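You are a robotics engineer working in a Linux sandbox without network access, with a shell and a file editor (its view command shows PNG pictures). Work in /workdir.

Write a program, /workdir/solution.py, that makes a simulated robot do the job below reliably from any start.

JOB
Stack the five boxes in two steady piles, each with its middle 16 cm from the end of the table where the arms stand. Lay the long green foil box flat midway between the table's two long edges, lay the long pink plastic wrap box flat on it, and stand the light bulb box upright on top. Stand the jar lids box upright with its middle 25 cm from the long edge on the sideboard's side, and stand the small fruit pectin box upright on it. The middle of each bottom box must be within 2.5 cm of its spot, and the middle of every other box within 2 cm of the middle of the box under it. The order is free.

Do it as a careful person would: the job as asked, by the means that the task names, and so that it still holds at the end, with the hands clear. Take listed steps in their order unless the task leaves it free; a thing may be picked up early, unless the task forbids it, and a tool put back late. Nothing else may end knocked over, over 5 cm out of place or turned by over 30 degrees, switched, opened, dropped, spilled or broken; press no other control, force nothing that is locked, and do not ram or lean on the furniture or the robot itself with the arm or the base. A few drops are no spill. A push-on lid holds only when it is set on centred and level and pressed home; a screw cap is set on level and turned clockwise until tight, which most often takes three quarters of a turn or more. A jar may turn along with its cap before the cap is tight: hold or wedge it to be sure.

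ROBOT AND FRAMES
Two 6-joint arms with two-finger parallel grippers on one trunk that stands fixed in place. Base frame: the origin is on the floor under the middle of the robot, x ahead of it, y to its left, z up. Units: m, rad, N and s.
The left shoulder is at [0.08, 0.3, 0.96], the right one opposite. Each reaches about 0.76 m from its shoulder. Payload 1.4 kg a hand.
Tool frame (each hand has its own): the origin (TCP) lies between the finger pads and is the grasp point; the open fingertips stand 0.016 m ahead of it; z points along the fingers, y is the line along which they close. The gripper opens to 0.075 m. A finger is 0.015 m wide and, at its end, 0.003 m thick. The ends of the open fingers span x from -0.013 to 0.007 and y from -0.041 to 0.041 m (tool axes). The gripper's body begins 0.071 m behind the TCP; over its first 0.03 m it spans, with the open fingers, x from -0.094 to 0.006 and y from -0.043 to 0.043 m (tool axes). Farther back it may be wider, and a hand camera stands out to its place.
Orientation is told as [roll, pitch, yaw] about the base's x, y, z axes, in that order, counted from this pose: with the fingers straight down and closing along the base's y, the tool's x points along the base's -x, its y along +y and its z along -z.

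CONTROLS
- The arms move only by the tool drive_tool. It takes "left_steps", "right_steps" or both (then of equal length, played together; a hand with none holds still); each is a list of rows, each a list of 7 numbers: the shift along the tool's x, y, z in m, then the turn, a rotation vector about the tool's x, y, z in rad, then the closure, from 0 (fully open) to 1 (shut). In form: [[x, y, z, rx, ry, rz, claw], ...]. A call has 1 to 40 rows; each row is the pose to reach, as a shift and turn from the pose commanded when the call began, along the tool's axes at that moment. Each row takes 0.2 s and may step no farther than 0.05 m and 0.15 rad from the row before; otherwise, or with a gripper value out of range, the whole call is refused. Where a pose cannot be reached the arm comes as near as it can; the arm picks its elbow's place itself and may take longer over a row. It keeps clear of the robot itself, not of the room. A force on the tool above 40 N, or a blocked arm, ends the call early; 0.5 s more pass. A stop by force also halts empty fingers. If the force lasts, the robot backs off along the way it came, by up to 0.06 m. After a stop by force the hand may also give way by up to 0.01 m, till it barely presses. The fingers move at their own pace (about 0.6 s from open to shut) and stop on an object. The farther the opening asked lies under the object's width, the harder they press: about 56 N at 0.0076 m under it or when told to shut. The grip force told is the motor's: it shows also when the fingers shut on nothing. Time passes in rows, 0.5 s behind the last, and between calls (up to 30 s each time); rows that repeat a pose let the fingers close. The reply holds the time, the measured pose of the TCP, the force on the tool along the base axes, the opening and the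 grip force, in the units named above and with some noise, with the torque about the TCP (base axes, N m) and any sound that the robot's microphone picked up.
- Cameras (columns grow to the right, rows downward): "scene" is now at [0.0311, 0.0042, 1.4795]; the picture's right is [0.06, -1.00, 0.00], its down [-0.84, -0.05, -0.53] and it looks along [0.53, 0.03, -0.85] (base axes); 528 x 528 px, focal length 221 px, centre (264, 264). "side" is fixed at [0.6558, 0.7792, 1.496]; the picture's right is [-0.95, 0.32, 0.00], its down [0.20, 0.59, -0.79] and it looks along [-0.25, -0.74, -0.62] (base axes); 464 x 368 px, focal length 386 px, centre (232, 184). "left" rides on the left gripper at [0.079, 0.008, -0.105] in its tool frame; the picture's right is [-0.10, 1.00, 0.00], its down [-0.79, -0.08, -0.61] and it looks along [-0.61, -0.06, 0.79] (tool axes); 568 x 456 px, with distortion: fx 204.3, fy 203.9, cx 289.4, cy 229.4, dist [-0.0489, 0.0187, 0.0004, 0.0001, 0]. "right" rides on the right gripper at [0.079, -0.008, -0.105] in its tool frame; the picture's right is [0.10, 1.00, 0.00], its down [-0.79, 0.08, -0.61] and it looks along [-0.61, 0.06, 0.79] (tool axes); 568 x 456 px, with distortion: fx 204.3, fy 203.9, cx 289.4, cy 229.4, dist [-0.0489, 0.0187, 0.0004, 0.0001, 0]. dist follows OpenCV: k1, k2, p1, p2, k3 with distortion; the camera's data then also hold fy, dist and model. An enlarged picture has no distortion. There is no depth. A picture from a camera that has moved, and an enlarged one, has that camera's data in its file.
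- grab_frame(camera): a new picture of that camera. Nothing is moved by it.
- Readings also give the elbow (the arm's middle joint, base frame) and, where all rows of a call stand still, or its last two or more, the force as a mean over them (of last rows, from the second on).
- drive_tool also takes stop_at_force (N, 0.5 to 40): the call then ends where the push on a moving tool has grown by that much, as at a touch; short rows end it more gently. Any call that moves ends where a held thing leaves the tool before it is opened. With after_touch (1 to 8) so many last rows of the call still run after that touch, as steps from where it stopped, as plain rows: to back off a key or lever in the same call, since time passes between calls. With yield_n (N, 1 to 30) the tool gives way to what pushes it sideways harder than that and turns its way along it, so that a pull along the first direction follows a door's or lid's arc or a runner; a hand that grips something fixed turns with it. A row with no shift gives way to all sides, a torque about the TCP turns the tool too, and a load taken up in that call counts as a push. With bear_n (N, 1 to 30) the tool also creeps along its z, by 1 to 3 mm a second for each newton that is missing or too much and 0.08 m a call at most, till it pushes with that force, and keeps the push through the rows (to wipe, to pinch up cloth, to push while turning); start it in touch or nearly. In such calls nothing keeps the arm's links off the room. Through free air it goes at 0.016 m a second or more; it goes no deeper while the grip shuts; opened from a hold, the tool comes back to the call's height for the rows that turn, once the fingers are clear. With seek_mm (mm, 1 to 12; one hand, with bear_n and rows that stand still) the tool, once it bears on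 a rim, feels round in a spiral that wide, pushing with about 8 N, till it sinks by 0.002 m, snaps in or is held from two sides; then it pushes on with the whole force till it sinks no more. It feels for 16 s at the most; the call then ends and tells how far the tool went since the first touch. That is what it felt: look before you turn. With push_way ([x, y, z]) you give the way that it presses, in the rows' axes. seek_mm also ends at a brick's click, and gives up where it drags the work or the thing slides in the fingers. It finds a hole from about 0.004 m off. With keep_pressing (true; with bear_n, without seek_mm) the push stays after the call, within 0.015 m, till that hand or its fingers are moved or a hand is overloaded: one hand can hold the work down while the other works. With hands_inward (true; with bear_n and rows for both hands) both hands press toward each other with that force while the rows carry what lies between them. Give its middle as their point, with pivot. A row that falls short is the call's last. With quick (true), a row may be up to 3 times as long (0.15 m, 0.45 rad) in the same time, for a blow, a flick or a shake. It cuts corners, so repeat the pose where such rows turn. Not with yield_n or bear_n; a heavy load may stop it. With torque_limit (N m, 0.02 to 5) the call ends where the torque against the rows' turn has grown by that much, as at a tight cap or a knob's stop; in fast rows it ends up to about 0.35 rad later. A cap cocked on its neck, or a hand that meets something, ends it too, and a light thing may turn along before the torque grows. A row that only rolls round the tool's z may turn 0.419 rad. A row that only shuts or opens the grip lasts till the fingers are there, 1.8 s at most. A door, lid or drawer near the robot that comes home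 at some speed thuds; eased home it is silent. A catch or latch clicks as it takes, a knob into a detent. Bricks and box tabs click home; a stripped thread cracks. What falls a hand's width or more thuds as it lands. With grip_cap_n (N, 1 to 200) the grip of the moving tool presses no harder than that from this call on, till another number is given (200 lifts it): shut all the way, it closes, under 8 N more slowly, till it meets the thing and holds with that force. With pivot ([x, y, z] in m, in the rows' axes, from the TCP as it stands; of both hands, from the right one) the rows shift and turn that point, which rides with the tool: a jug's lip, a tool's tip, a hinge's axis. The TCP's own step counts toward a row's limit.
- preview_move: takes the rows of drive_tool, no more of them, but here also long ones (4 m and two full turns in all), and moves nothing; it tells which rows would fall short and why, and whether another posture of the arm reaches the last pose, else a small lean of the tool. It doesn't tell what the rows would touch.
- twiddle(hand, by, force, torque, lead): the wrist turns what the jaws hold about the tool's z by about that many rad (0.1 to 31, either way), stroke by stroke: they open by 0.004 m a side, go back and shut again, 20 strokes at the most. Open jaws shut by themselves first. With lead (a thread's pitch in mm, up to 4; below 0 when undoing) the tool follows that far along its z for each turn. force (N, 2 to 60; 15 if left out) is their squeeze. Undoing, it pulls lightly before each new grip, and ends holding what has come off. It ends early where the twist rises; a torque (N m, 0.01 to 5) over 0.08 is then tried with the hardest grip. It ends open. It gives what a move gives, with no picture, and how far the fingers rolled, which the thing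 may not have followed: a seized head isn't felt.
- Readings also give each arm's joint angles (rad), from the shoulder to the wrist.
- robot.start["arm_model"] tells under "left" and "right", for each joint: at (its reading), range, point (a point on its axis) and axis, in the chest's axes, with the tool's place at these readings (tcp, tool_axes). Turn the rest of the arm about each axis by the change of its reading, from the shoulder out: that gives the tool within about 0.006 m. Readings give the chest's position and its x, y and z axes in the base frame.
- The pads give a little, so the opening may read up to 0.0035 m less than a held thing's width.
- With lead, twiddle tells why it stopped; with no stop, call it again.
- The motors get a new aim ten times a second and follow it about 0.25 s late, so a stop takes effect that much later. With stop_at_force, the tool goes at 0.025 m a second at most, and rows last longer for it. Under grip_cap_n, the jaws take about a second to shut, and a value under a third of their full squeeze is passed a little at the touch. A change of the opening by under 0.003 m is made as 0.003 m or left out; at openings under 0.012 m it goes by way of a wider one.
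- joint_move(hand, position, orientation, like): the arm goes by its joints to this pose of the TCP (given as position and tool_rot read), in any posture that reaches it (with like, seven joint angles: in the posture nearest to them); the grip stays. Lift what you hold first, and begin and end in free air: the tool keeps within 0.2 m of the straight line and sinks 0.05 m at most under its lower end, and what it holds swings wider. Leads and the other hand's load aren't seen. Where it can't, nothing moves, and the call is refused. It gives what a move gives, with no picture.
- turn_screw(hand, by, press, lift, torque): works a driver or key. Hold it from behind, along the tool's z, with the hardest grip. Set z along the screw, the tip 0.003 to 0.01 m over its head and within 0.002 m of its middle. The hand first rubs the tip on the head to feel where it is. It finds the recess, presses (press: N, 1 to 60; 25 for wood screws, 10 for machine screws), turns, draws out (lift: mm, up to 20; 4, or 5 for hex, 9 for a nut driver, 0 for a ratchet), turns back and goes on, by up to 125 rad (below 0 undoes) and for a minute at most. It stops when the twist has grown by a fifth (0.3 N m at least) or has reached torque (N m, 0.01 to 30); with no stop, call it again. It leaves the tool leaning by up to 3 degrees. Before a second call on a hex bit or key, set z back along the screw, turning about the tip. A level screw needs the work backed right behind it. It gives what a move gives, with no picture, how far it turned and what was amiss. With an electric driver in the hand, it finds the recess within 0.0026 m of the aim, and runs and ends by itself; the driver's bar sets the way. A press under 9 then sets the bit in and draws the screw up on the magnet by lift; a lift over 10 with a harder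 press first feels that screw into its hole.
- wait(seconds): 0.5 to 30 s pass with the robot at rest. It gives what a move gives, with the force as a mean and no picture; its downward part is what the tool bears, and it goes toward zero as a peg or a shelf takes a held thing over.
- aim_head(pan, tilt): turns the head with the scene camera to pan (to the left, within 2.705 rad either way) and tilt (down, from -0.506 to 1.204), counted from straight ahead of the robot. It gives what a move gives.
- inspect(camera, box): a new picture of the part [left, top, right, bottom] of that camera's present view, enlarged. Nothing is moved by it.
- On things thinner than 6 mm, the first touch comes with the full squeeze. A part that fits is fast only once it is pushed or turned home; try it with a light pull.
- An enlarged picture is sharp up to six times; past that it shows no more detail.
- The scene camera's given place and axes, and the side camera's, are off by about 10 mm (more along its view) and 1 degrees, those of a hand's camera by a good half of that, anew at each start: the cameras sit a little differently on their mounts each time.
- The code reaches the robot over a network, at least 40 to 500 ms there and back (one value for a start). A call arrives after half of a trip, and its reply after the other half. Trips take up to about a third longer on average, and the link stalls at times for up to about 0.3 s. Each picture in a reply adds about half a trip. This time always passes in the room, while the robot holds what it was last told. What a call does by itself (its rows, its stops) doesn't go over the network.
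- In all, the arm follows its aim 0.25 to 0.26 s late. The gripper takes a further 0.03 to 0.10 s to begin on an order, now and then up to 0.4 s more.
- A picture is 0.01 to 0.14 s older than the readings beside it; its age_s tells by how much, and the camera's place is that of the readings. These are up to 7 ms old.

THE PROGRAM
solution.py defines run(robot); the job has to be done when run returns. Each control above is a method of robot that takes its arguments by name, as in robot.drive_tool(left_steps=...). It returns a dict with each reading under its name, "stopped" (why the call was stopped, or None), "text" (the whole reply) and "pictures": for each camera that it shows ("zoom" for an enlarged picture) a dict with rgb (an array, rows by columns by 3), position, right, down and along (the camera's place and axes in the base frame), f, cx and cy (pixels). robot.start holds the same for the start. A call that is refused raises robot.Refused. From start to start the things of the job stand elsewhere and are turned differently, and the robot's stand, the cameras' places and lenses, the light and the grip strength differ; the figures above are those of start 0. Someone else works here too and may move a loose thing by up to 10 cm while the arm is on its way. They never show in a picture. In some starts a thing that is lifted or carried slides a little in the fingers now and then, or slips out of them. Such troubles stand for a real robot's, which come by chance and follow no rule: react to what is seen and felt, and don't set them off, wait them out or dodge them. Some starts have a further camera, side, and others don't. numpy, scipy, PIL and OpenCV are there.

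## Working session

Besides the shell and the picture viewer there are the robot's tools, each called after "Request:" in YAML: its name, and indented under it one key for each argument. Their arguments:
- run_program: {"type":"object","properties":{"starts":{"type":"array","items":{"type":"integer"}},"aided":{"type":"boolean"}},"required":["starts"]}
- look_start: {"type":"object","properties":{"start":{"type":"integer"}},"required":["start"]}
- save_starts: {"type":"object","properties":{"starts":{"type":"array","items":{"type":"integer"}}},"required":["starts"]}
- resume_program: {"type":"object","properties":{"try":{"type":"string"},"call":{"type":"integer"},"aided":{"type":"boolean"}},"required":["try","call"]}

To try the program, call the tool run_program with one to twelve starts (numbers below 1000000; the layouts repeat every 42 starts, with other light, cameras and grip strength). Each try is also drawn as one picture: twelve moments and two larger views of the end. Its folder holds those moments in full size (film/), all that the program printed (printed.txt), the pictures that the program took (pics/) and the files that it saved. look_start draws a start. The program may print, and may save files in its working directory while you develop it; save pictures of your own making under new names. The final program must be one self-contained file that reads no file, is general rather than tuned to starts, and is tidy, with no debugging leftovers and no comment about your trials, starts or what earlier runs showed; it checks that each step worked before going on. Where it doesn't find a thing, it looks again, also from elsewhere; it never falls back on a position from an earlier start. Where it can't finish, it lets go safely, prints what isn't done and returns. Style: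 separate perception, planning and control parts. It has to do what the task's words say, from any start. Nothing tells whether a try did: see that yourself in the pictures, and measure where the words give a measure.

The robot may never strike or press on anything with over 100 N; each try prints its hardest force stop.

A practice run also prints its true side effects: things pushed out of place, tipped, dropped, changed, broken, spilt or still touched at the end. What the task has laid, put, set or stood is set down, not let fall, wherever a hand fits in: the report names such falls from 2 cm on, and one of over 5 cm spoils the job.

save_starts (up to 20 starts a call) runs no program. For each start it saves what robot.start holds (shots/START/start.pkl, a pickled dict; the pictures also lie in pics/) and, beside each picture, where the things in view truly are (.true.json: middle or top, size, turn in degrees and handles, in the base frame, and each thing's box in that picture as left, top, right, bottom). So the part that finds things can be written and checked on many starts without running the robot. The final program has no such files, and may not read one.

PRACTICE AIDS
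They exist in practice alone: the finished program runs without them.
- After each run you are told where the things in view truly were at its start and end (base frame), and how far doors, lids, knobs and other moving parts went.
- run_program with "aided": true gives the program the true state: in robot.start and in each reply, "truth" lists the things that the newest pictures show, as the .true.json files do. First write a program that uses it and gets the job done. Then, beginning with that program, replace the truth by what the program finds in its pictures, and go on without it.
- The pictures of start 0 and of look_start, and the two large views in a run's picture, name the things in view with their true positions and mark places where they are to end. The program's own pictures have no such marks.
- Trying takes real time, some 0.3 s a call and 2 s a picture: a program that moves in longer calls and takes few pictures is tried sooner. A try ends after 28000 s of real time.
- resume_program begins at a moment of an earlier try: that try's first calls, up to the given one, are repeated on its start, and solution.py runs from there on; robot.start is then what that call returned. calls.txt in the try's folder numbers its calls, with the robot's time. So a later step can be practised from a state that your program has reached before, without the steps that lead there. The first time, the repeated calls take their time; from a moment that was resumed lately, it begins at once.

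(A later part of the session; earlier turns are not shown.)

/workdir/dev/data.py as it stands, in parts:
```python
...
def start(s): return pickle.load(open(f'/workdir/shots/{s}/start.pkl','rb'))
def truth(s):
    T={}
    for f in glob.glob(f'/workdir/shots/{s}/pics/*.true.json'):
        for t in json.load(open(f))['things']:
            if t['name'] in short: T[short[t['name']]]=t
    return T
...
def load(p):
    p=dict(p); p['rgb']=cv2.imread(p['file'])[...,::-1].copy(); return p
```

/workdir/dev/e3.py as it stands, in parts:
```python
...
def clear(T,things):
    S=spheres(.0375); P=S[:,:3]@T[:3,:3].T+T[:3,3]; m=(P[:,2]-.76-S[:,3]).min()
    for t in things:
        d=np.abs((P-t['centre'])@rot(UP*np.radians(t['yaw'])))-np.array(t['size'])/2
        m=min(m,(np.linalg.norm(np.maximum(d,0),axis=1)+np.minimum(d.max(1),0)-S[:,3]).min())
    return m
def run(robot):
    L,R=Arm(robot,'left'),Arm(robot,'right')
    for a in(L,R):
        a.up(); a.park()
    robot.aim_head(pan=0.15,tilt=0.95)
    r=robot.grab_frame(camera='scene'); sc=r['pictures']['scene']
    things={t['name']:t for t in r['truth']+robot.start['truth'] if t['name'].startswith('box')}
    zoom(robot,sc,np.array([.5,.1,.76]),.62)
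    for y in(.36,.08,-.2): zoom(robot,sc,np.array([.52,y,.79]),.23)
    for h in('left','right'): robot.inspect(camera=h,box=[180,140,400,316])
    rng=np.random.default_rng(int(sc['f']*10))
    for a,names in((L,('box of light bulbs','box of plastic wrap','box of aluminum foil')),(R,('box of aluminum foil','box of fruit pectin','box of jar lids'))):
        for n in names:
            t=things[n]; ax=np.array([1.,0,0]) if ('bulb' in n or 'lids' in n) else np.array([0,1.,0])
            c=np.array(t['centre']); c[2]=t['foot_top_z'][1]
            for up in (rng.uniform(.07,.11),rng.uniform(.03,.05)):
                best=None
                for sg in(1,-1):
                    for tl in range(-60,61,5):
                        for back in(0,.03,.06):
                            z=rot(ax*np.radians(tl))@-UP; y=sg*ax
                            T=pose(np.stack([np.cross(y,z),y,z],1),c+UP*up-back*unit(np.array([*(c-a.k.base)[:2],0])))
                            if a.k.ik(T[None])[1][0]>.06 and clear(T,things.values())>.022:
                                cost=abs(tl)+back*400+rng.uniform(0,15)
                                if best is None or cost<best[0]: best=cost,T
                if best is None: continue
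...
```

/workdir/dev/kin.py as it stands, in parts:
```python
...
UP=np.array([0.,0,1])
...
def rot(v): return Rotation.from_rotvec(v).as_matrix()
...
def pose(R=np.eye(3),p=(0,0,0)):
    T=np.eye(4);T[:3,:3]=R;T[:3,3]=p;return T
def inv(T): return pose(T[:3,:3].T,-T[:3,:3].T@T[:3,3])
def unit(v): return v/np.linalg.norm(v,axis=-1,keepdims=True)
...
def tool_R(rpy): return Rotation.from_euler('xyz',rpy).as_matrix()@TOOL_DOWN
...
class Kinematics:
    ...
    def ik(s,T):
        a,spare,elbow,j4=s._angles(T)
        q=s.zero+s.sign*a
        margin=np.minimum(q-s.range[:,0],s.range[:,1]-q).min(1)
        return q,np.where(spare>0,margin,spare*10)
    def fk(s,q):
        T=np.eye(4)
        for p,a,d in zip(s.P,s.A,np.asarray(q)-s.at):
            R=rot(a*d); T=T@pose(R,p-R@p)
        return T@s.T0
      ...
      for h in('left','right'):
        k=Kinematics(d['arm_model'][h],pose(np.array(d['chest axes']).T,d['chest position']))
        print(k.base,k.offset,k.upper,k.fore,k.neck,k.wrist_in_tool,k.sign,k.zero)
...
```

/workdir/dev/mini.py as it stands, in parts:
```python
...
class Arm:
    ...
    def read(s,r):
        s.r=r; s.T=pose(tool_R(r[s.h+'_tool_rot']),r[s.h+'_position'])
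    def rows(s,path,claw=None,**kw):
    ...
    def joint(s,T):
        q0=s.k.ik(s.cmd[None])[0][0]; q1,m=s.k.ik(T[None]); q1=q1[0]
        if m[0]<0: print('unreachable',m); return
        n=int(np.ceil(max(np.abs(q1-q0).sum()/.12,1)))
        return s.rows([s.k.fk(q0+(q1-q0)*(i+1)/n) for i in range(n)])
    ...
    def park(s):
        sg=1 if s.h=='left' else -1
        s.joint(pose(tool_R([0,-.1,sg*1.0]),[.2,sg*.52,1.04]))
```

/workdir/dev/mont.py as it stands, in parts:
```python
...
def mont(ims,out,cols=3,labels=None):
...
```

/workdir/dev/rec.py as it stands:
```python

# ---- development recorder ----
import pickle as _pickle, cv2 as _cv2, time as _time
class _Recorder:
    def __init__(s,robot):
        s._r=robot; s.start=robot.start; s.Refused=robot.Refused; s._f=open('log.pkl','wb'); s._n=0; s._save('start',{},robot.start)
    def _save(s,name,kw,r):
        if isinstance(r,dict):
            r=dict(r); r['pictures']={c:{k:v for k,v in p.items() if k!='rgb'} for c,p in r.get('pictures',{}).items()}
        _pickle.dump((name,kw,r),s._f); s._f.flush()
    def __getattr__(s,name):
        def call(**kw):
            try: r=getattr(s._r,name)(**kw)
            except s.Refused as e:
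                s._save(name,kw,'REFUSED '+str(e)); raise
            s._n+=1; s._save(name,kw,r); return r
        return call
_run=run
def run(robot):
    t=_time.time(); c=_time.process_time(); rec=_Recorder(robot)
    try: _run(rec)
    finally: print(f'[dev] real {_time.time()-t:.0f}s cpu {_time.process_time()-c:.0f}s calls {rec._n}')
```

View /workdir/v/a.png

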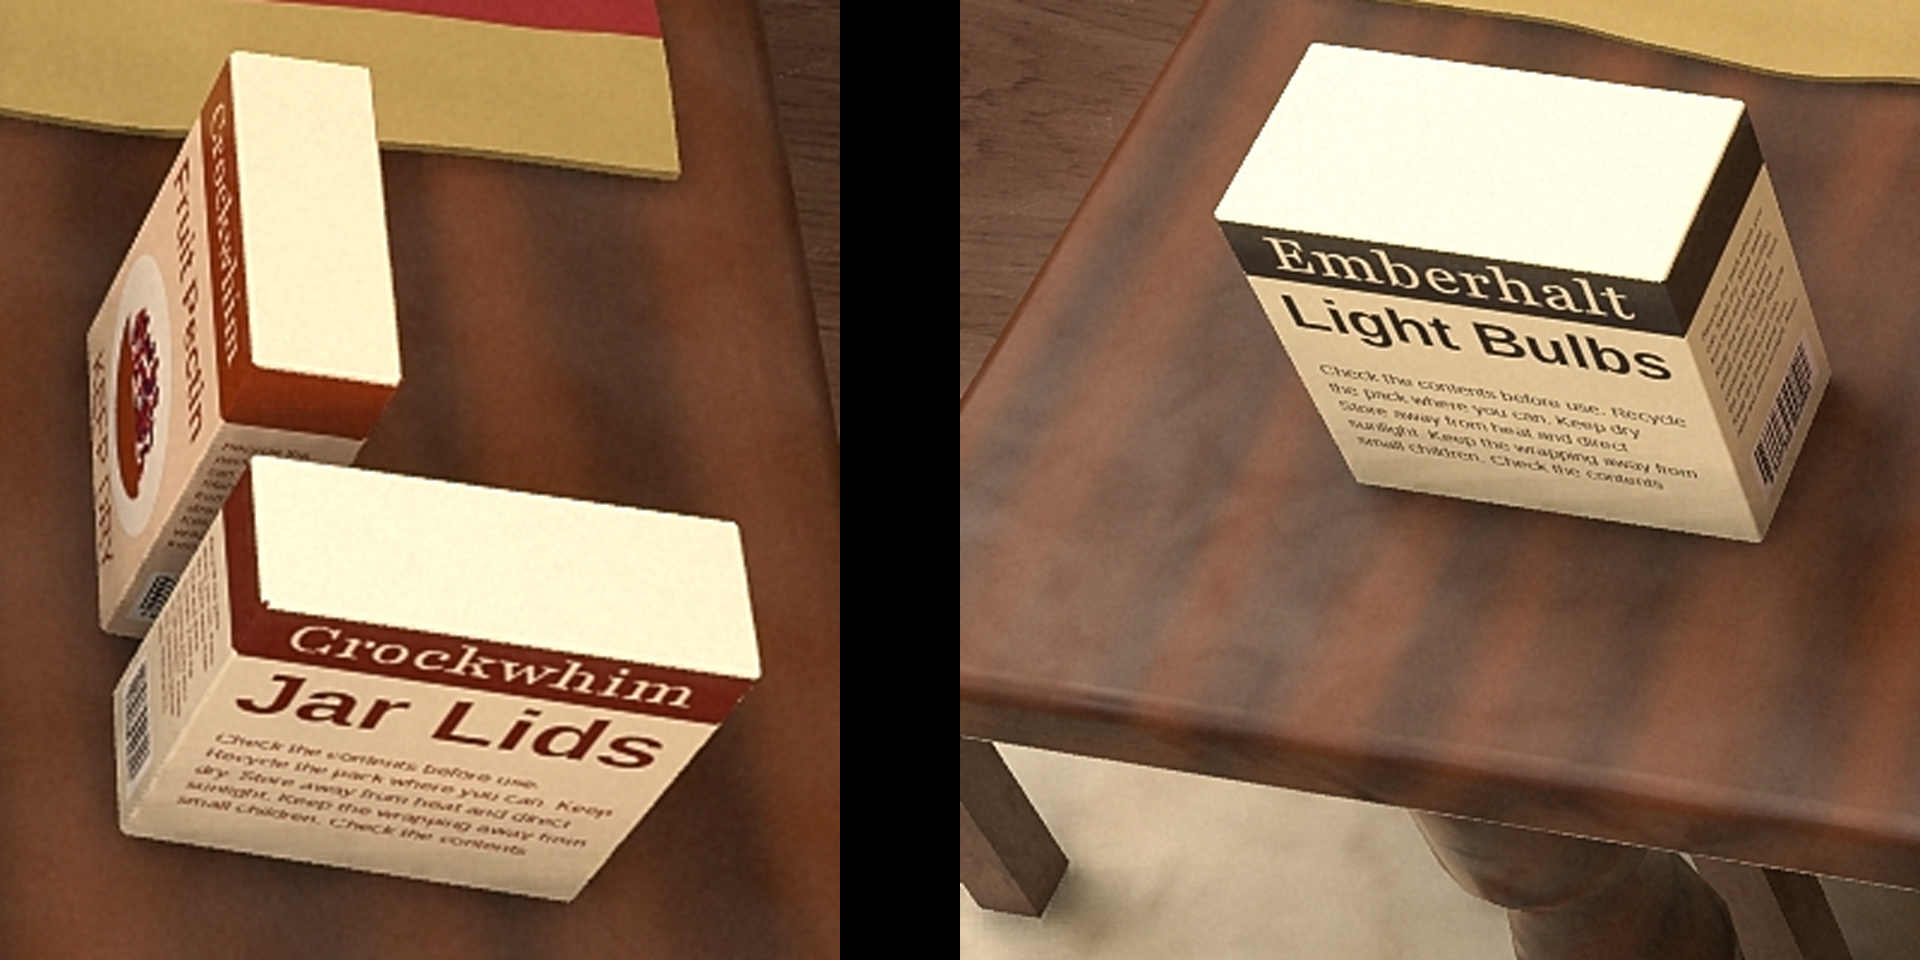

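```bash
cd /workdir/dev; cat > trk.py <<'E'
import cv2, numpy as np
from kin import *
SIZES={'foil':(.31,.05,.05),'wrap':(.31,.05,.05),'bulbs':(.12,.062,.115),'lids':(.09,.035,.09),'pectin':(.08,.028,.1)}
PAINT={'foil':0,'wrap':1,'bulbs':2,'lids':2,'pectin':2}
BAND=.2
def step(x,w): return np.clip(.5+x/(2*w),0,1)
def paints(rgb):
    c=np.log(cv2.GaussianBlur(rgb.astype(np.float32),(0,0),.7)+6)
    rg,bg,g=c[...,0]-c[...,1],c[...,2]-c[...,1],c[...,1]
    green=step(.05-rg,.04)*step(-.2-bg,.1)*step(g-3.6,.2)
    pink=step(rg-.12,.06)*step(bg-.02,.04)*step(c[...,0]-4.4,.2)
    cream=step(.27-rg,.05)*step(rg+.06,.04)*step(bg+.47,.06)*step(g-4.65,.15)
    return np.dstack([green,pink,cream]).astype(np.float32)
class View:
    def __init__(s,p):
        rgb=np.ascontiguousarray(p['rgb']); s.f,s.c=p['f'],np.array([p['cx'],p['cy']])-.5
        if 'dist' in p:
            K=np.array([[p['f'],0,s.c[0]],[0,p['fy'],s.c[1]],[0,0,1]]); K2=K.copy(); K2[1,1]=p['f']
            rgb=cv2.undistort(rgb,K,np.array(p['dist'],float),None,K2)
        u,_,vt=np.linalg.svd(np.array([p['right'],p['down'],p['along']]).T)
        s.T=pose(u@vt,p['position']); s.rgb=rgb; s.img=cv2.GaussianBlur(rgb.astype(np.float32),(0,0),.6)
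        s.P=paints(rgb); s.valid=np.ones(rgb.shape[:2],np.float32); s._g={}
    def pix(s,X): return X[...,:2]/np.maximum(X[...,2:],1e-3)*s.f+s.c
    def slopes(s,sigma):
        if sigma not in s._g:
            v=s.valid[...,None]; b=lambda a:cv2.GaussianBlur(a,(0,0),sigma,borderType=cv2.BORDER_CONSTANT)
            P=b(s.P*v)/(b(s.valid)[...,None]+1e-3)
            G=np.stack([np.gradient(P,axis=1),np.gradient(P,axis=0)],-1)*(2.5*sigma*v[...,None])
            G[[0,-1]]=0; G[:,[0,-1]]=0
            s._g[sigma]=G
        return s._g[sigma]
def sample(img,uv):
    sh=uv.shape[:-1]; m=uv.reshape(sh[0],-1,2).astype(np.float32)
    return cv2.remap(img,m[...,0],m[...,1],cv2.INTER_LINEAR).reshape(sh+img.shape[2:])
class Outline:
    def __init__(s,name):
        h=np.array(SIZES[name])/2; E=np.eye(3); rows=[]; cream=PAINT[name]==2
        for a in range(3):
            for sa in(-1,1):
                lo,hi=-h.copy(),h.copy()
                if cream and a!=2: hi[2]-=2*h[2]*BAND
                for b in range(3):
                    if b==a: continue
                    c=3-a-b
                    for sb in(-1,1):
                        n=int(np.ceil((hi[c]-lo[c])/.006))
                        joined=not(cream and (sb if b==2 else sa if a==2 else -1)>0)
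                        for u in (np.arange(n)+.5)/n:
                            p=np.zeros(3); p[a]=sa*h[a]; p[b]=hi[b] if sb>0 else lo[b]; p[c]=lo[c]+u*(hi[c]-lo[c])
                            rows.append([*p,*E[c]*(hi[c]-lo[c])/n,*(E[a]*sa),*(E[b]*sb),joined,hi[b]-lo[b]])
        r=np.array(rows); s.p,s.t,s.n,s.out,s.joined,s.width=r[:,:3],r[:,3:6],r[:,6:9],r[:,9:12],r[:,12]>0,r[:,13]; s.half=h; s.paint=PAINT[name]
OUT={n:Outline(n) for n in SIZES}
def xf(T,p): return p@T[:3,:3].T+T[:3,3]
def hidden(X,T,half):
    o=inv(T)[:3,3]; d=X@T[:3,:3]
    with np.errstate(divide='ignore',invalid='ignore'):
        a,b=(-half-o)/d,(half-o)/d
    near,far=np.minimum(a,b).max(1),np.maximum(a,b).min(1)
    return (near<far)&(near<.995)&(far>0)
def visible(view,poses):
    """poses: name -> box pose in the camera's frame"""
    out={}
    for n,T in poses.items():
        o=OUT[n]; X=xf(T,o.p); d=unit(X); R=T[:3,:3]
        face=-np.sum(d*(o.n@R.T),1); nb=-np.sum(d*(o.out@R.T),1)
        uv=view.pix(X); t=view.pix(X+o.t@R.T*.5)-view.pix(X-o.t@R.T*.5); ln=np.linalg.norm(t,axis=1)+1e-9
        nrm=np.stack([t[:,1],-t[:,0]],1)/ln[:,None]
        w=np.sum(nrm*(uv-view.pix(X-o.out@R.T*.002)),1); nrm*=np.sign(w)[:,None]; wide=np.abs(w)*o.width/.002
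        crease=o.joined&(nb>0)
        ok=(face>0)&(X[:,2]>.02)&(wide>2)
        for m,U in poses.items():
            if m!=n: ok&=~hidden(X,U,OUT[m].half)
        i=np.flatnonzero(ok); out[n]=(i,nrm[i],ln[i],crease[i],wide[i])
    return out
def linearise(model,x,vis):
    def pts(x):
        return [np.concatenate([xf(P[n],OUT[n].p[v[n][0]]) for n in v]) for P,v in zip(model(x),vis)]
    X=pts(x); J=[pts(x+1e-5*e) for e in np.eye(len(x))]
    return X,[np.stack([(j[k]-X[k])/1e-5 for j in J],-1) for k in range(len(X))]
def search(views,model,x,cov,scales=(12,8,6,4,3,2,2),count=800,rng=np.random.default_rng(0)):
    info=np.linalg.inv(cov); x0=x.copy()
    for sigma in scales:
        vis=[visible(v,P) for v,P in zip(views,model(x))]
        Xs,Js=linearise(model,x,vis); D=rng.multivariate_normal(0*x,cov,count); D[0]=0
        score=-.5*np.einsum('ij,jk,ik->i',D+x-x0,info,D+x-x0)*2
        for v,vi,X,J in zip(views,vis,Xs,Js):
            nrm,ln,crease=(np.concatenate([vi[n][k] for n in vi]) for k in(1,2,3)); paint=np.concatenate([np.full(len(vi[n][0]),OUT[n].paint) for n in vi])
            k=~crease; G=v.slopes(sigma); H,W=G.shape[:2]
            uv=v.pix(X[k]+np.einsum('nij,mj->mni',J[k],D,optimize=True))
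            g=G[np.clip(uv[...,1]+.5,0,H-1).astype(int),np.clip(uv[...,0]+.5,0,W-1).astype(int),paint[k]]
            score-=np.einsum('mni,ni->m',g,nrm[k]*np.sqrt(np.minimum(ln[k],9))[:,None]/2)
        el=D[np.argsort(-score)[:count//25]]; x=x+el.mean(0); cov=.2*cov+1.2*np.cov(el.T)
    return x,score.max()
def edges(view,uv,nrm,paint,crease,reach):
    t=np.arange(-reach-4,reach+4.1,1.); tan=np.stack([-nrm[:,1],nrm[:,0]],1)
    at=uv[:,None,None]+nrm[:,None,None]*t[None,:,None,None]+tan[:,None,None]*np.array([-1.5,0,1.5])[None,None,:,None]
    c=sample(view.img,at).mean(2); P=np.take_along_axis(sample(view.P,at).mean(2),paint[:,None,None],2)[...,0]
    ok=sample(view.valid,at).min(2)>.9
    g=np.linalg.norm(c[:,2:]-c[:,:-2],axis=2); g0,gm,gp=g[:,3:-3],g[:,2:-4],g[:,4:-2]
    pin=np.maximum(P[:,2:-6],P[:,1:-7]); pout=np.minimum(P[:,6:-2],P[:,7:-1])
    fit=np.where(crease[:,None],pin*pout*.5,pin*(1-.7*pout))
    s=g0/(g0+25)*fit*((g0>=gm)&(g0>gp))*(ok[:,2:-6]&ok[:,6:-2])*np.exp(-.5*(t[4:-4]/reach)**2)
    k=s.argmax(1); r=np.arange(len(k)); a,b,c=gm[r,k],g0[r,k],gp[r,k]
    return t[4:-4][k]+.5*(a-c)/np.minimum(a-2*b+c,-1e-6)*(s[r,k]>0),s[r,k]*(s[r,k]>.1),ok[:,reach+2]&ok[:,reach+6]
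def refine(views,model,x,x0,cov,reaches=(6,4,3,2,2),dbg=None):
    info=np.linalg.inv(cov)
    for reach in reaches:
        vis=[visible(v,P) for v,P in zip(views,model(x))]; Xs,Js=linearise(model,x,vis); A,b,w=[],[],[]; rep={}
        for v,vi,X,J in zip(views,vis,Xs,Js):
            nrm,ln,crease=(np.concatenate([vi[n][k] for n in vi]) for k in(1,2,3)); paint=np.concatenate([np.full(len(vi[n][0]),OUT[n].paint) for n in vi])
            if not len(X): continue
            name=np.concatenate([[n]*len(vi[n][0]) for n in vi])
            uv=v.pix(X); d,s,seen=edges(v,uv,nrm,paint,crease,reach)
            row=np.concatenate([nrm,-np.sum(nrm*X[:,:2],1,keepdims=True)/X[:,2:]],1)*v.f/X[:,2:]
            A.append(np.einsum('ni,nij->nj',row,J)); b.append(d); w.append(s*np.minimum(ln/6,1))
            for n in vi:
                k=(name==n)&seen&~crease
                rep[n]=rep.get(n,0)+np.array([k.sum(),((s>0)&(np.abs(d)<1.3))[k].sum()])
            if dbg is not None and reach==reaches[-1]: dbg[v]=(uv,d,s,seen,nrm)
        A,b,w=np.concatenate(A),np.concatenate(b),np.concatenate(w); dx=0*x
        for it in range(5):
            r=b-A@dx; u=w/(1+(r/(.35*reach))**2)/1.0**2
            H=A.T@(A*u[:,None])+info; dx=np.linalg.solve(H,A.T@(u*b)-info@(x-x0))
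        x=x+dx
    return x,np.linalg.inv(H),rep
def nudge(T,x,pivot=None):
    p=T[:3,3] if pivot is None else pivot; R=rot(x[3:6]); return pose(R,p+x[:3]-R@p)@T
def draw(view,d,scale=1):
    im=cv2.resize(view.rgb[...,::-1],None,fx=scale,fy=scale,interpolation=cv2.INTER_CUBIC)
    im[cv2.resize(view.valid,None,fx=scale,fy=scale)<.5,0]=120
    uv,dd,s,seen,nrm=d
    for p,a,b,c in zip(uv,dd,s,seen):
        if np.abs(p).max()<2000: cv2.circle(im,tuple(int(v) for v in ((p+.5)*scale-.5)*8),10,(0,255,0) if b>0 and abs(a)<1.3 else (0,0,255) if c else (255,255,0),-1,cv2.LINE_AA,3)
    return im
def truepose(n,t):
    yaw=np.radians(t['yaw']+(90 if n in('foil','wrap') else 0)); return pose(rot(UP*yaw),t['centre'])
E
cat > t1.py <<'E'
from trk import *; from data import *; from mont import mont
import sys,time
np.set_printoptions(precision=1,suppress=True,linewidth=200)
def gmask(view):
    m=np.ones(view.rgb.shape[:2],np.float32); im=view.img
    dark=(im.max(2)<125)&((im.max(2)-im.min(2))<.22*im.max(2)+6)
    reg=np.zeros_like(m); cv2.fillPoly(reg,[np.array([[235,190],[360,190],[500,320],[430,455],[160,455],[100,320]])],1)
    return 1-cv2.dilate(cv2.morphologyEx((dark*reg).astype(np.uint8),cv2.MORPH_OPEN,np.ones((3,3))),np.ones((3,3))).astype(np.float32)
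res=[]
for s in map(int,sys.argv[1:]):
    L=log(f'007_start{s}') if os.path.exists(f'../runs/007_start{s}') else log(glob.glob(f'../runs/008_start{s}')[0][8:]); T={n:truepose(n,t) for n,t in truth(s).items() if n!='table'}; ims=[]; zs=[]
    for i,(n,kw,r) in enumerate(L):
        for t in r.get('truth',[]):
            if t['name'].startswith('box'): T[short[t['name']]]=truepose(short[t['name']],t)
        if 't' in r: last=r
        if n=='inspect' and kw['camera']=='scene':
            zs.append(View(load(r['pictures']['zoom'])))
            if len(zs)==4:
                C=zs[0].T; model=lambda x,k=4:[{m:inv(nudge(C,x))@U for m,U in T.items()}]*k
                cov=np.diag([.012]*3+[.02]*3)**2; x,sc=search(zs[:1],model,np.zeros(6),cov,(6,4,3,2,2)); dbg={}
                x,cv,rep=refine(zs,model,x,0*x,cov,dbg=dbg); print(s,'scene',x[:3]@C[:3,:3]*1000,np.degrees(x[3:]),{k:v.tolist() for k,v in rep.items()})
                ims+=[draw(v,dbg[v]) for v in zs[1:]]
                res.append((s,'scene',[z for z in range(1)],nudge(C,x),dict(T),[rr['pictures']['zoom'] for nn,kk,rr in L if nn=='inspect' and kk['camera']=='scene'],None))
        if n=='grab_frame' and kw['camera']!='scene':
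            h=kw['camera']; v=View(load(r['pictures'][h])); v.valid=gmask(v); tcp=np.array(last[h+'_position'])
            model=lambda x:[{m:inv(nudge(v.T,x,tcp))@U for m,U in T.items()}]
            cov=np.diag([.018]*3+[.06]*3)**2; best=None; t0=time.time()
            for k in range(3):
                x,sc=search([v],model,np.zeros(6),cov); dbg={}
                x,cv,rep=refine([v],model,x,0*x,cov,dbg=dbg); q=sum(a[1] for a in rep.values())
                if best is None or q>best[0]: best=q,x,cv,rep,dbg
            q,x,cv,rep,dbg=best; Rt=tool_R(last[h+'_tool_rot'])
            print(s,i,h[0],(tcp*1000).round(),'d',x[:3]*1000,'w',np.degrees(x[3:]),'w_tool',np.degrees(x[3:]@Rt),'sd',np.sqrt(np.diag(cv))[:3]*1000,q,sum(a[0] for a in rep.values()),f'{time.time()-t0:.1f}')
            ims.append(draw(v,dbg[v])); res.append((s,h,last,nudge(v.T,x,tcp),dict(T),[r['pictures'][h]],(x,cv,rep)))
    mont(ims,f'../v/t{s}.png',4)
    pickle.dump([r for r in res if r[0]==s],open(f'../v/fit{s}.pkl','wb'))
E
python3 t1.py 13 3
```

```text
13 scene [ -9.1   6.5 -12.4] [-0.6 -0.4  0.7] {'foil': [182, 182], 'wrap': [295, 205], 'bulbs': [312, 305], 'lids': [216, 216], 'pectin': [208, 204]}
13 14 l [444. 399. 959.] d [ 5.2 -3.4 -0.4] w [-0.1  0.6 -1.7] w_tool [-0.6  0.1  1.7] sd [2.7 0.7 1.1] 102 116 0.9
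13 16 l [447. 400. 915.] d [-6.7  0.8  1.1] w [-1.   0.3 -1.5] w_tool [ 0.3 -1.   1.5] sd [0.3 0.2 0.4] 201 308 1.4
13 18 l [570. 121. 925.] d [-1.1 -3.4 -2. ] w [ 1.5  0.8 -1.5] w_tool [-0.7  0.8  2. ] sd [2.9 1.2 0.9] 132 167 1.3
13 20 l [571. 118. 860.] d [-2.8 -5.7  0.2] w [ 1.8  0.5 -1.8] w_tool [-1.   0.5  2.3] sd [2.6 0.4 0.5] 131 180 1.0
13 22 l [501.  66. 884.] d [-1.1 -3.2 -0. ] w [ 2.   0.4 -1.6] w_tool [-1.7  0.4  1.9] sd [0.5 0.2 0.4] 186 273 1.3
13 24 l [527.  50. 850.] d [-0.9 -2.4 -0.8] w [ 2.2  0.7 -1.6] w_tool [-1.7  0.7  2. ] sd [0.8 0.2 0.3] 127 217 1.4
13 28 r [503.  31. 887.] d [-28.8 -19.6   7.3] w [-11.    2.9   3.6] w_tool [ 8.4  3.  -7.9] sd [0.9 0.5 0.4] 157 272 1.5
13 30 r [522.  43. 854.] d [-46.2 -30.1  -3.2] w [-11.7   3.8   3.5] w_tool [ 8.7  3.6 -8.7] sd [0.4 0.3 0.4] 129 224 1.4
13 32 r [514.  33. 847.] d [-53.7 -27.4  10. ] w [-11.5   2.6   3.7] w_tool [ 8.7  2.3 -8.5] sd [1.2 0.3 0.4] 140 279 1.4
13 34 r [536.  38. 818.] d [ -2.8 -19.7  37.4] w [-13.4   0.1   3.5] w_tool [  9.5  -0.1 -10. ] sd [16.2  0.5  0.6] 97 164 1.3
13 36 r [568.  64. 881.] d [ -0.  -13.   -4.4] w [-0.7 -0.4  1.2] w_tool [-0.3 -0.2 -1.4] sd [18.   7.1 17.1] 26 118 0.9
13 38 r [592.  63. 869.] d [  2.1 -20.4  16. ] w [-6.8  3.6  3. ] w_tool [-5.2 -1.8 -6.1] sd [2.1 0.5 1.2] 124 298 1.3
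3 scene [-4.6 -3.8  4.6] [-0.4  1.1 -0.6] {'foil': [410, 379], 'wrap': [306, 221], 'bulbs': [359, 336], 'lids': [216, 215], 'pectin': [269, 262]}
3 14 l [450. 333. 958.] d [ 2.6  5.8 -1.8] w [-0.1  0.8 -0.2] w_tool [-0.8  0.1  0.2] sd [2.9 1.1 0.8] 70 116 2.0
3 16 l [452. 333. 913.] d [-3.9 -3.  -2.5] w [ 0.7  0.5 -0.2] w_tool [0.5 0.7 0.2] sd [0.2 0.2 0.4] 160 193 1.6
3 18 l [517. 112. 911.] d [ 6.6 -0.2 -1.2] w [ 1.5  1.6 -0. ] w_tool [-1.5  1.6  0.3] sd [0.7 0.3 0.7] 196 239 2.0
3 20 l [489. 121. 858.] d [ 5.6 -2.2 -1.9] w [ 1.6  1.5 -0.5] w_tool [-1.6  1.5  0.5] sd [0.3 0.1 0.5] 207 248 2.1
3 22 l [589. -82. 903.] d [ 7.  -0.1 -2.3] w [2.  1.7 0.4] w_tool [-1.3  1.7  1.6] sd [1.9 0.4 0.4] 97 114 1.3
3 24 l [567. -69. 859.] d [-10.6  -0.7  -0.8] w [1.7 1.4 0.1] w_tool [-1.2  1.4  1.1] sd [4.3 0.5 0.3] 130 205 1.5
3 29 r [ 587. -112.  892.] d [-10.   -9.2   7.5] w [-0.4  2.4  2.8] w_tool [-0.8  2.4 -2.7] sd [0.3 0.3 0.2] 132 209 1.8
3 31 r [ 614. -103.  866.] d [-10.5 -10.2   5.3] w [-0.6  2.6  2.8] w_tool [-0.8  2.6 -2.7] sd [0.3 0.2 0.3] 92 125 1.4
3 33 r [ 395. -142.  943.] d [-4.  -7.9 14.6] w [0.8 2.  2.4] w_tool [-0.8  2.  -2.4] sd [0.5 0.3 0.7] 241 375 1.4
3 35 r [ 395. -141.  904.] d [-4.5 -8.4 15. ] w [0.8 2.  2.3] w_tool [-0.8  2.  -2.4] sd [0.3 0.2 0.6] 217 363 1.5
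3 37 r [ 494. -264.  955.] d [-3.8 16.9 10.6] w [-3.2  1.2  2.4] w_tool [ 1.2 -3.1 -2.4] sd [1.  0.5 0.9] 155 219 1.0
3 39 r [ 524. -263.  903.] d [-5.9 10.4 13.3] w [-3.8 -0.   1.8] w_tool [ 0.  -3.8 -1.9] sd [0.9 1.  1.7] 67 100 0.9
```

View /workdir/v/t13.png

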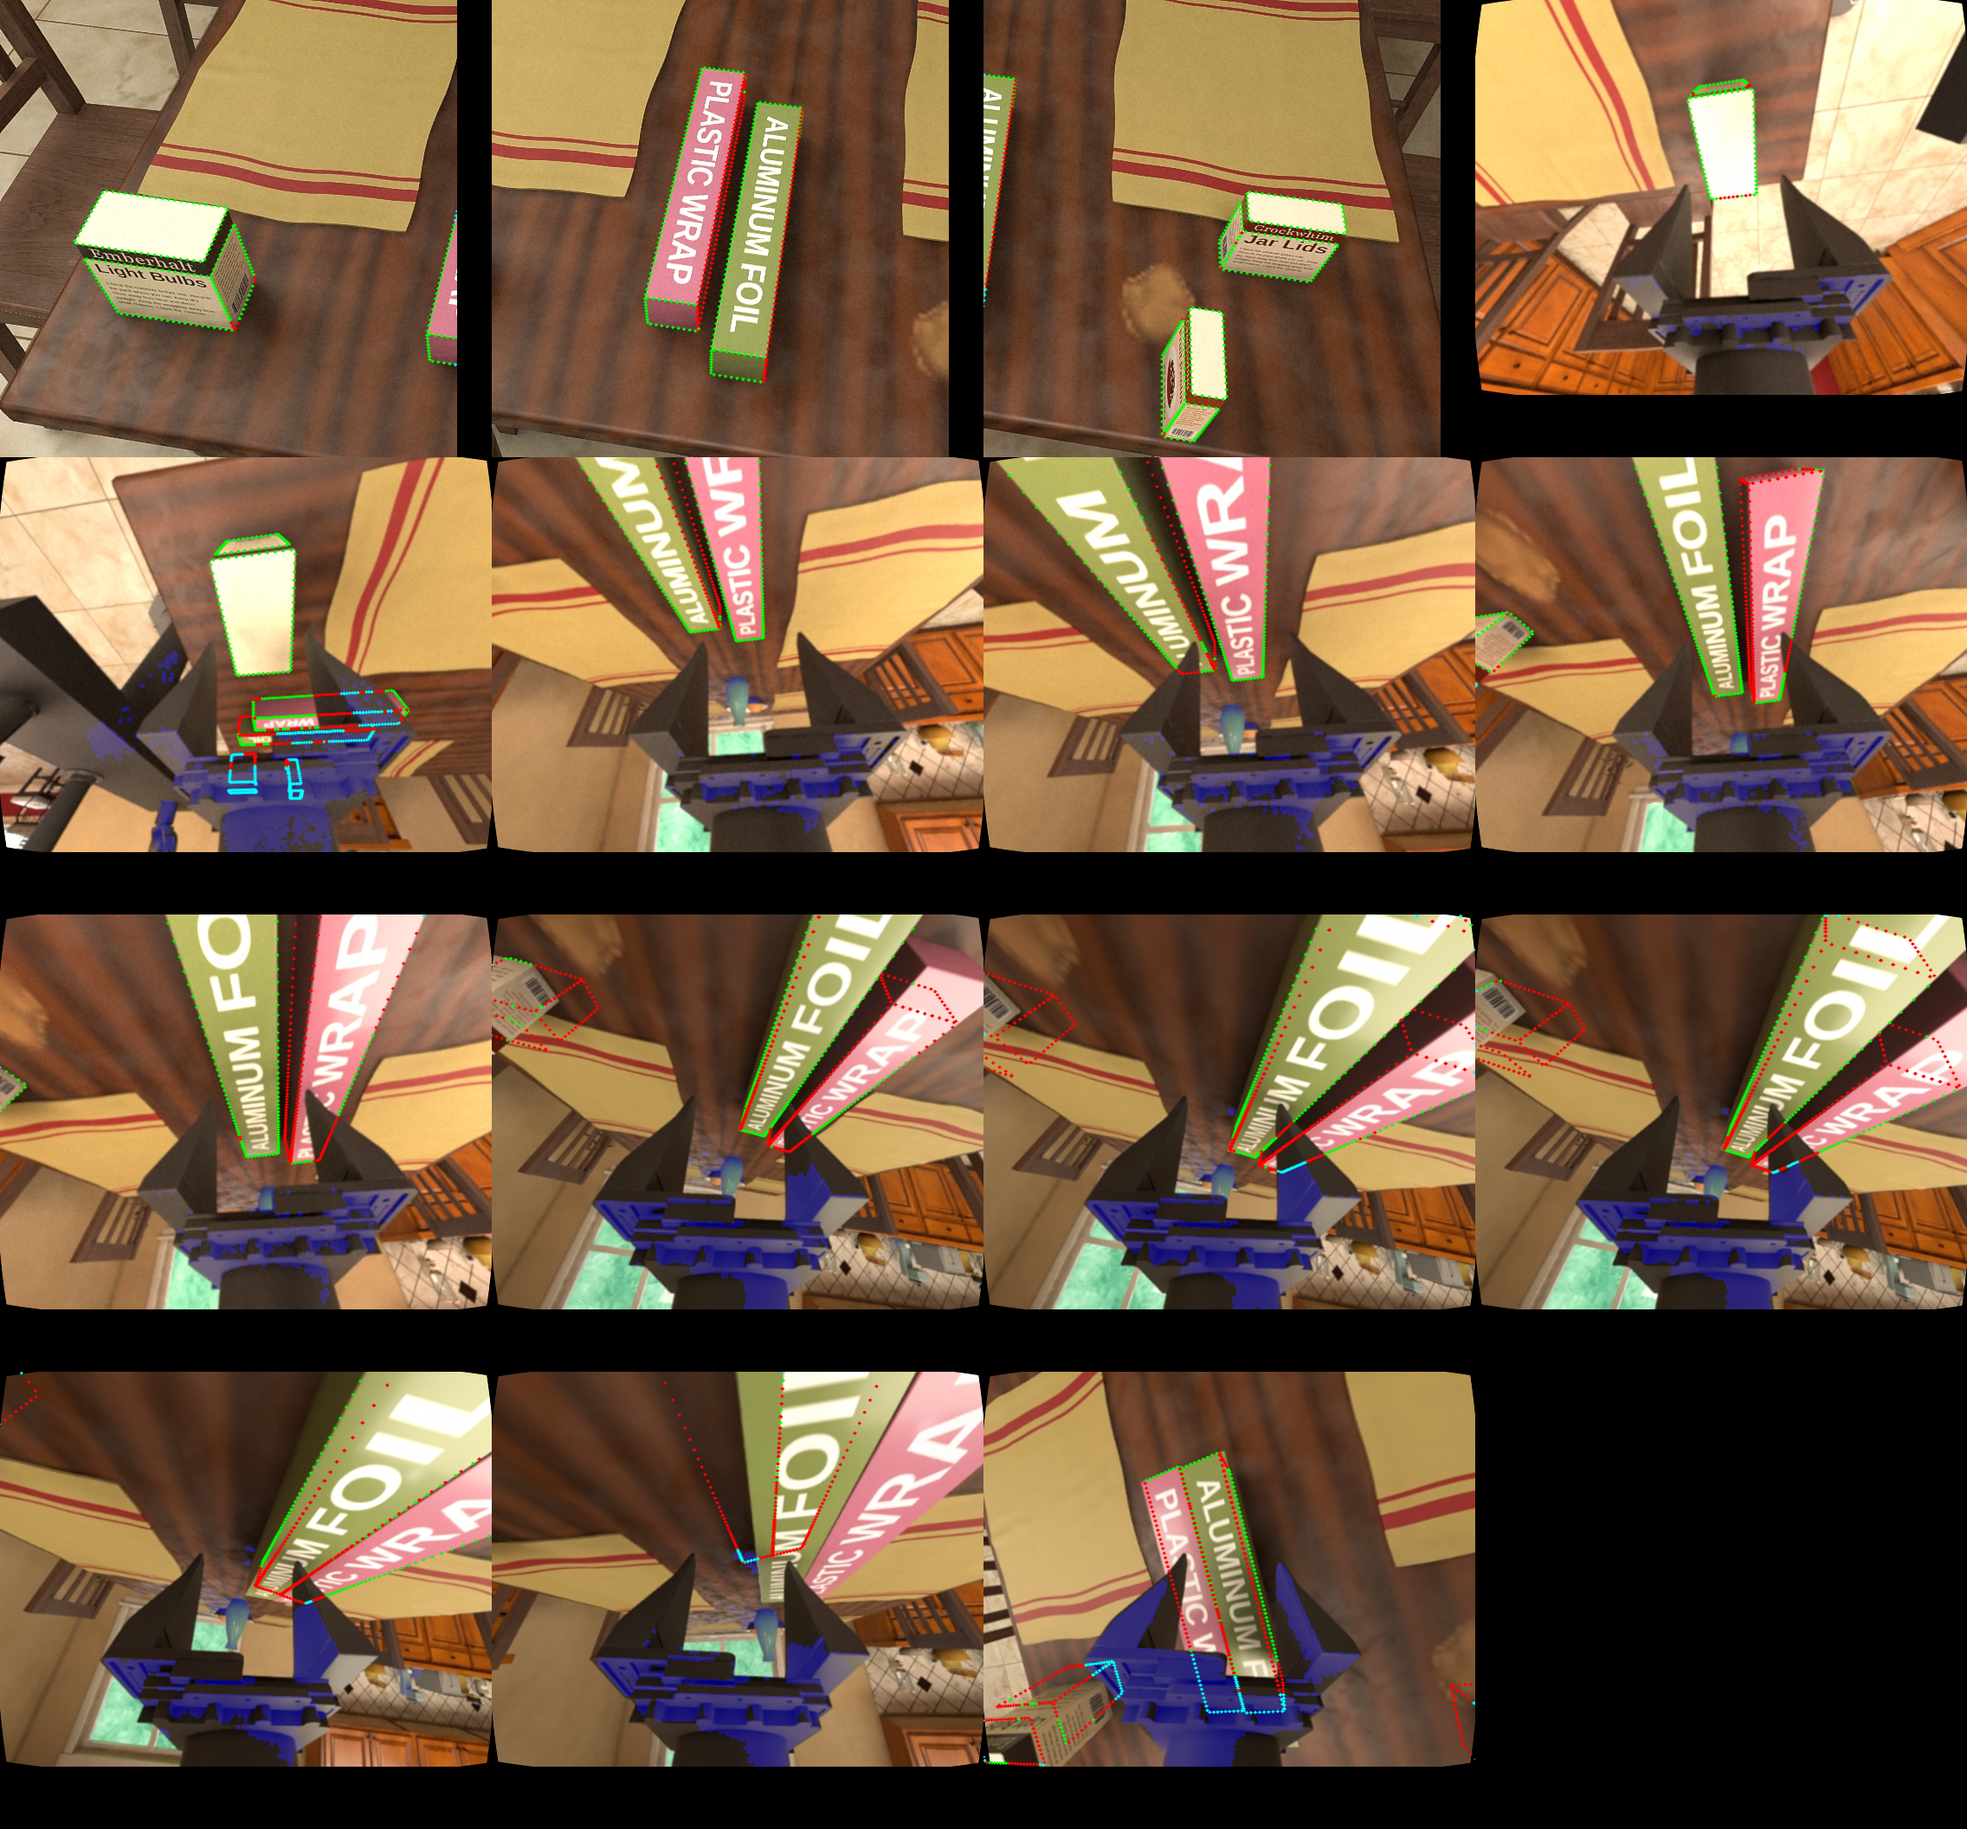

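```bash
cd /workdir/dev; python3 - <<'E'
s=open('e3.py').read()
s=s[:s.index("    for a,names in")]+'''
    for a in(L,R):
        sg=1 if a.h=='left' else -1; n=0
        p=robot.start['pictures'][a.h]; Rt=tool_R(robot.start[a.h+'_tool_rot']); along=p['along']@Rt; cam=(p['position']-robot.start[a.h+'_position'])@Rt
        cs=np.array([t['centre'] for t in things.values()])
        for k in range(20000):
            T=pose(tool_R([rng.uniform(-.9,.9),rng.uniform(-1.0,.3),rng.uniform(-1.7,1.7)]),[rng.uniform(.25,.62),sg*rng.uniform(-.1,.45),rng.uniform(.96,1.05)])
            if a.k.ik(T[None])[1][0]<.1 or clear(T,things.values())<.075: continue
            d=unit((cs-T[:3,3])@T[:3,:3]-cam); dn=np.array([-.79,0,-.61]); z=d@along
            if ((z>.3)&(np.abs(d[:,1])<1.1*z)&(d@dn<.05*z)&(d@dn>-.9*z)).sum()<3: continue
            q0=a.k.ik(a.cmd[None])[0][0];q1=a.k.ik(T[None])[0][0]
            if min(clear(a.k.fk(q0+(q1-q0)*u),things.values()) for u in np.linspace(.1,.9,15))<.06: continue
            a.joint(T); robot.grab_frame(camera=a.h); n+=1
            if n==14: break
        a.park()
'''
open('e4.py','w').write(s)
E
(sed '/^if __name__/,$d' kin.py; cat mini.py e4.py rec.py) > ../solution.py
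```

```text
(no output)
```

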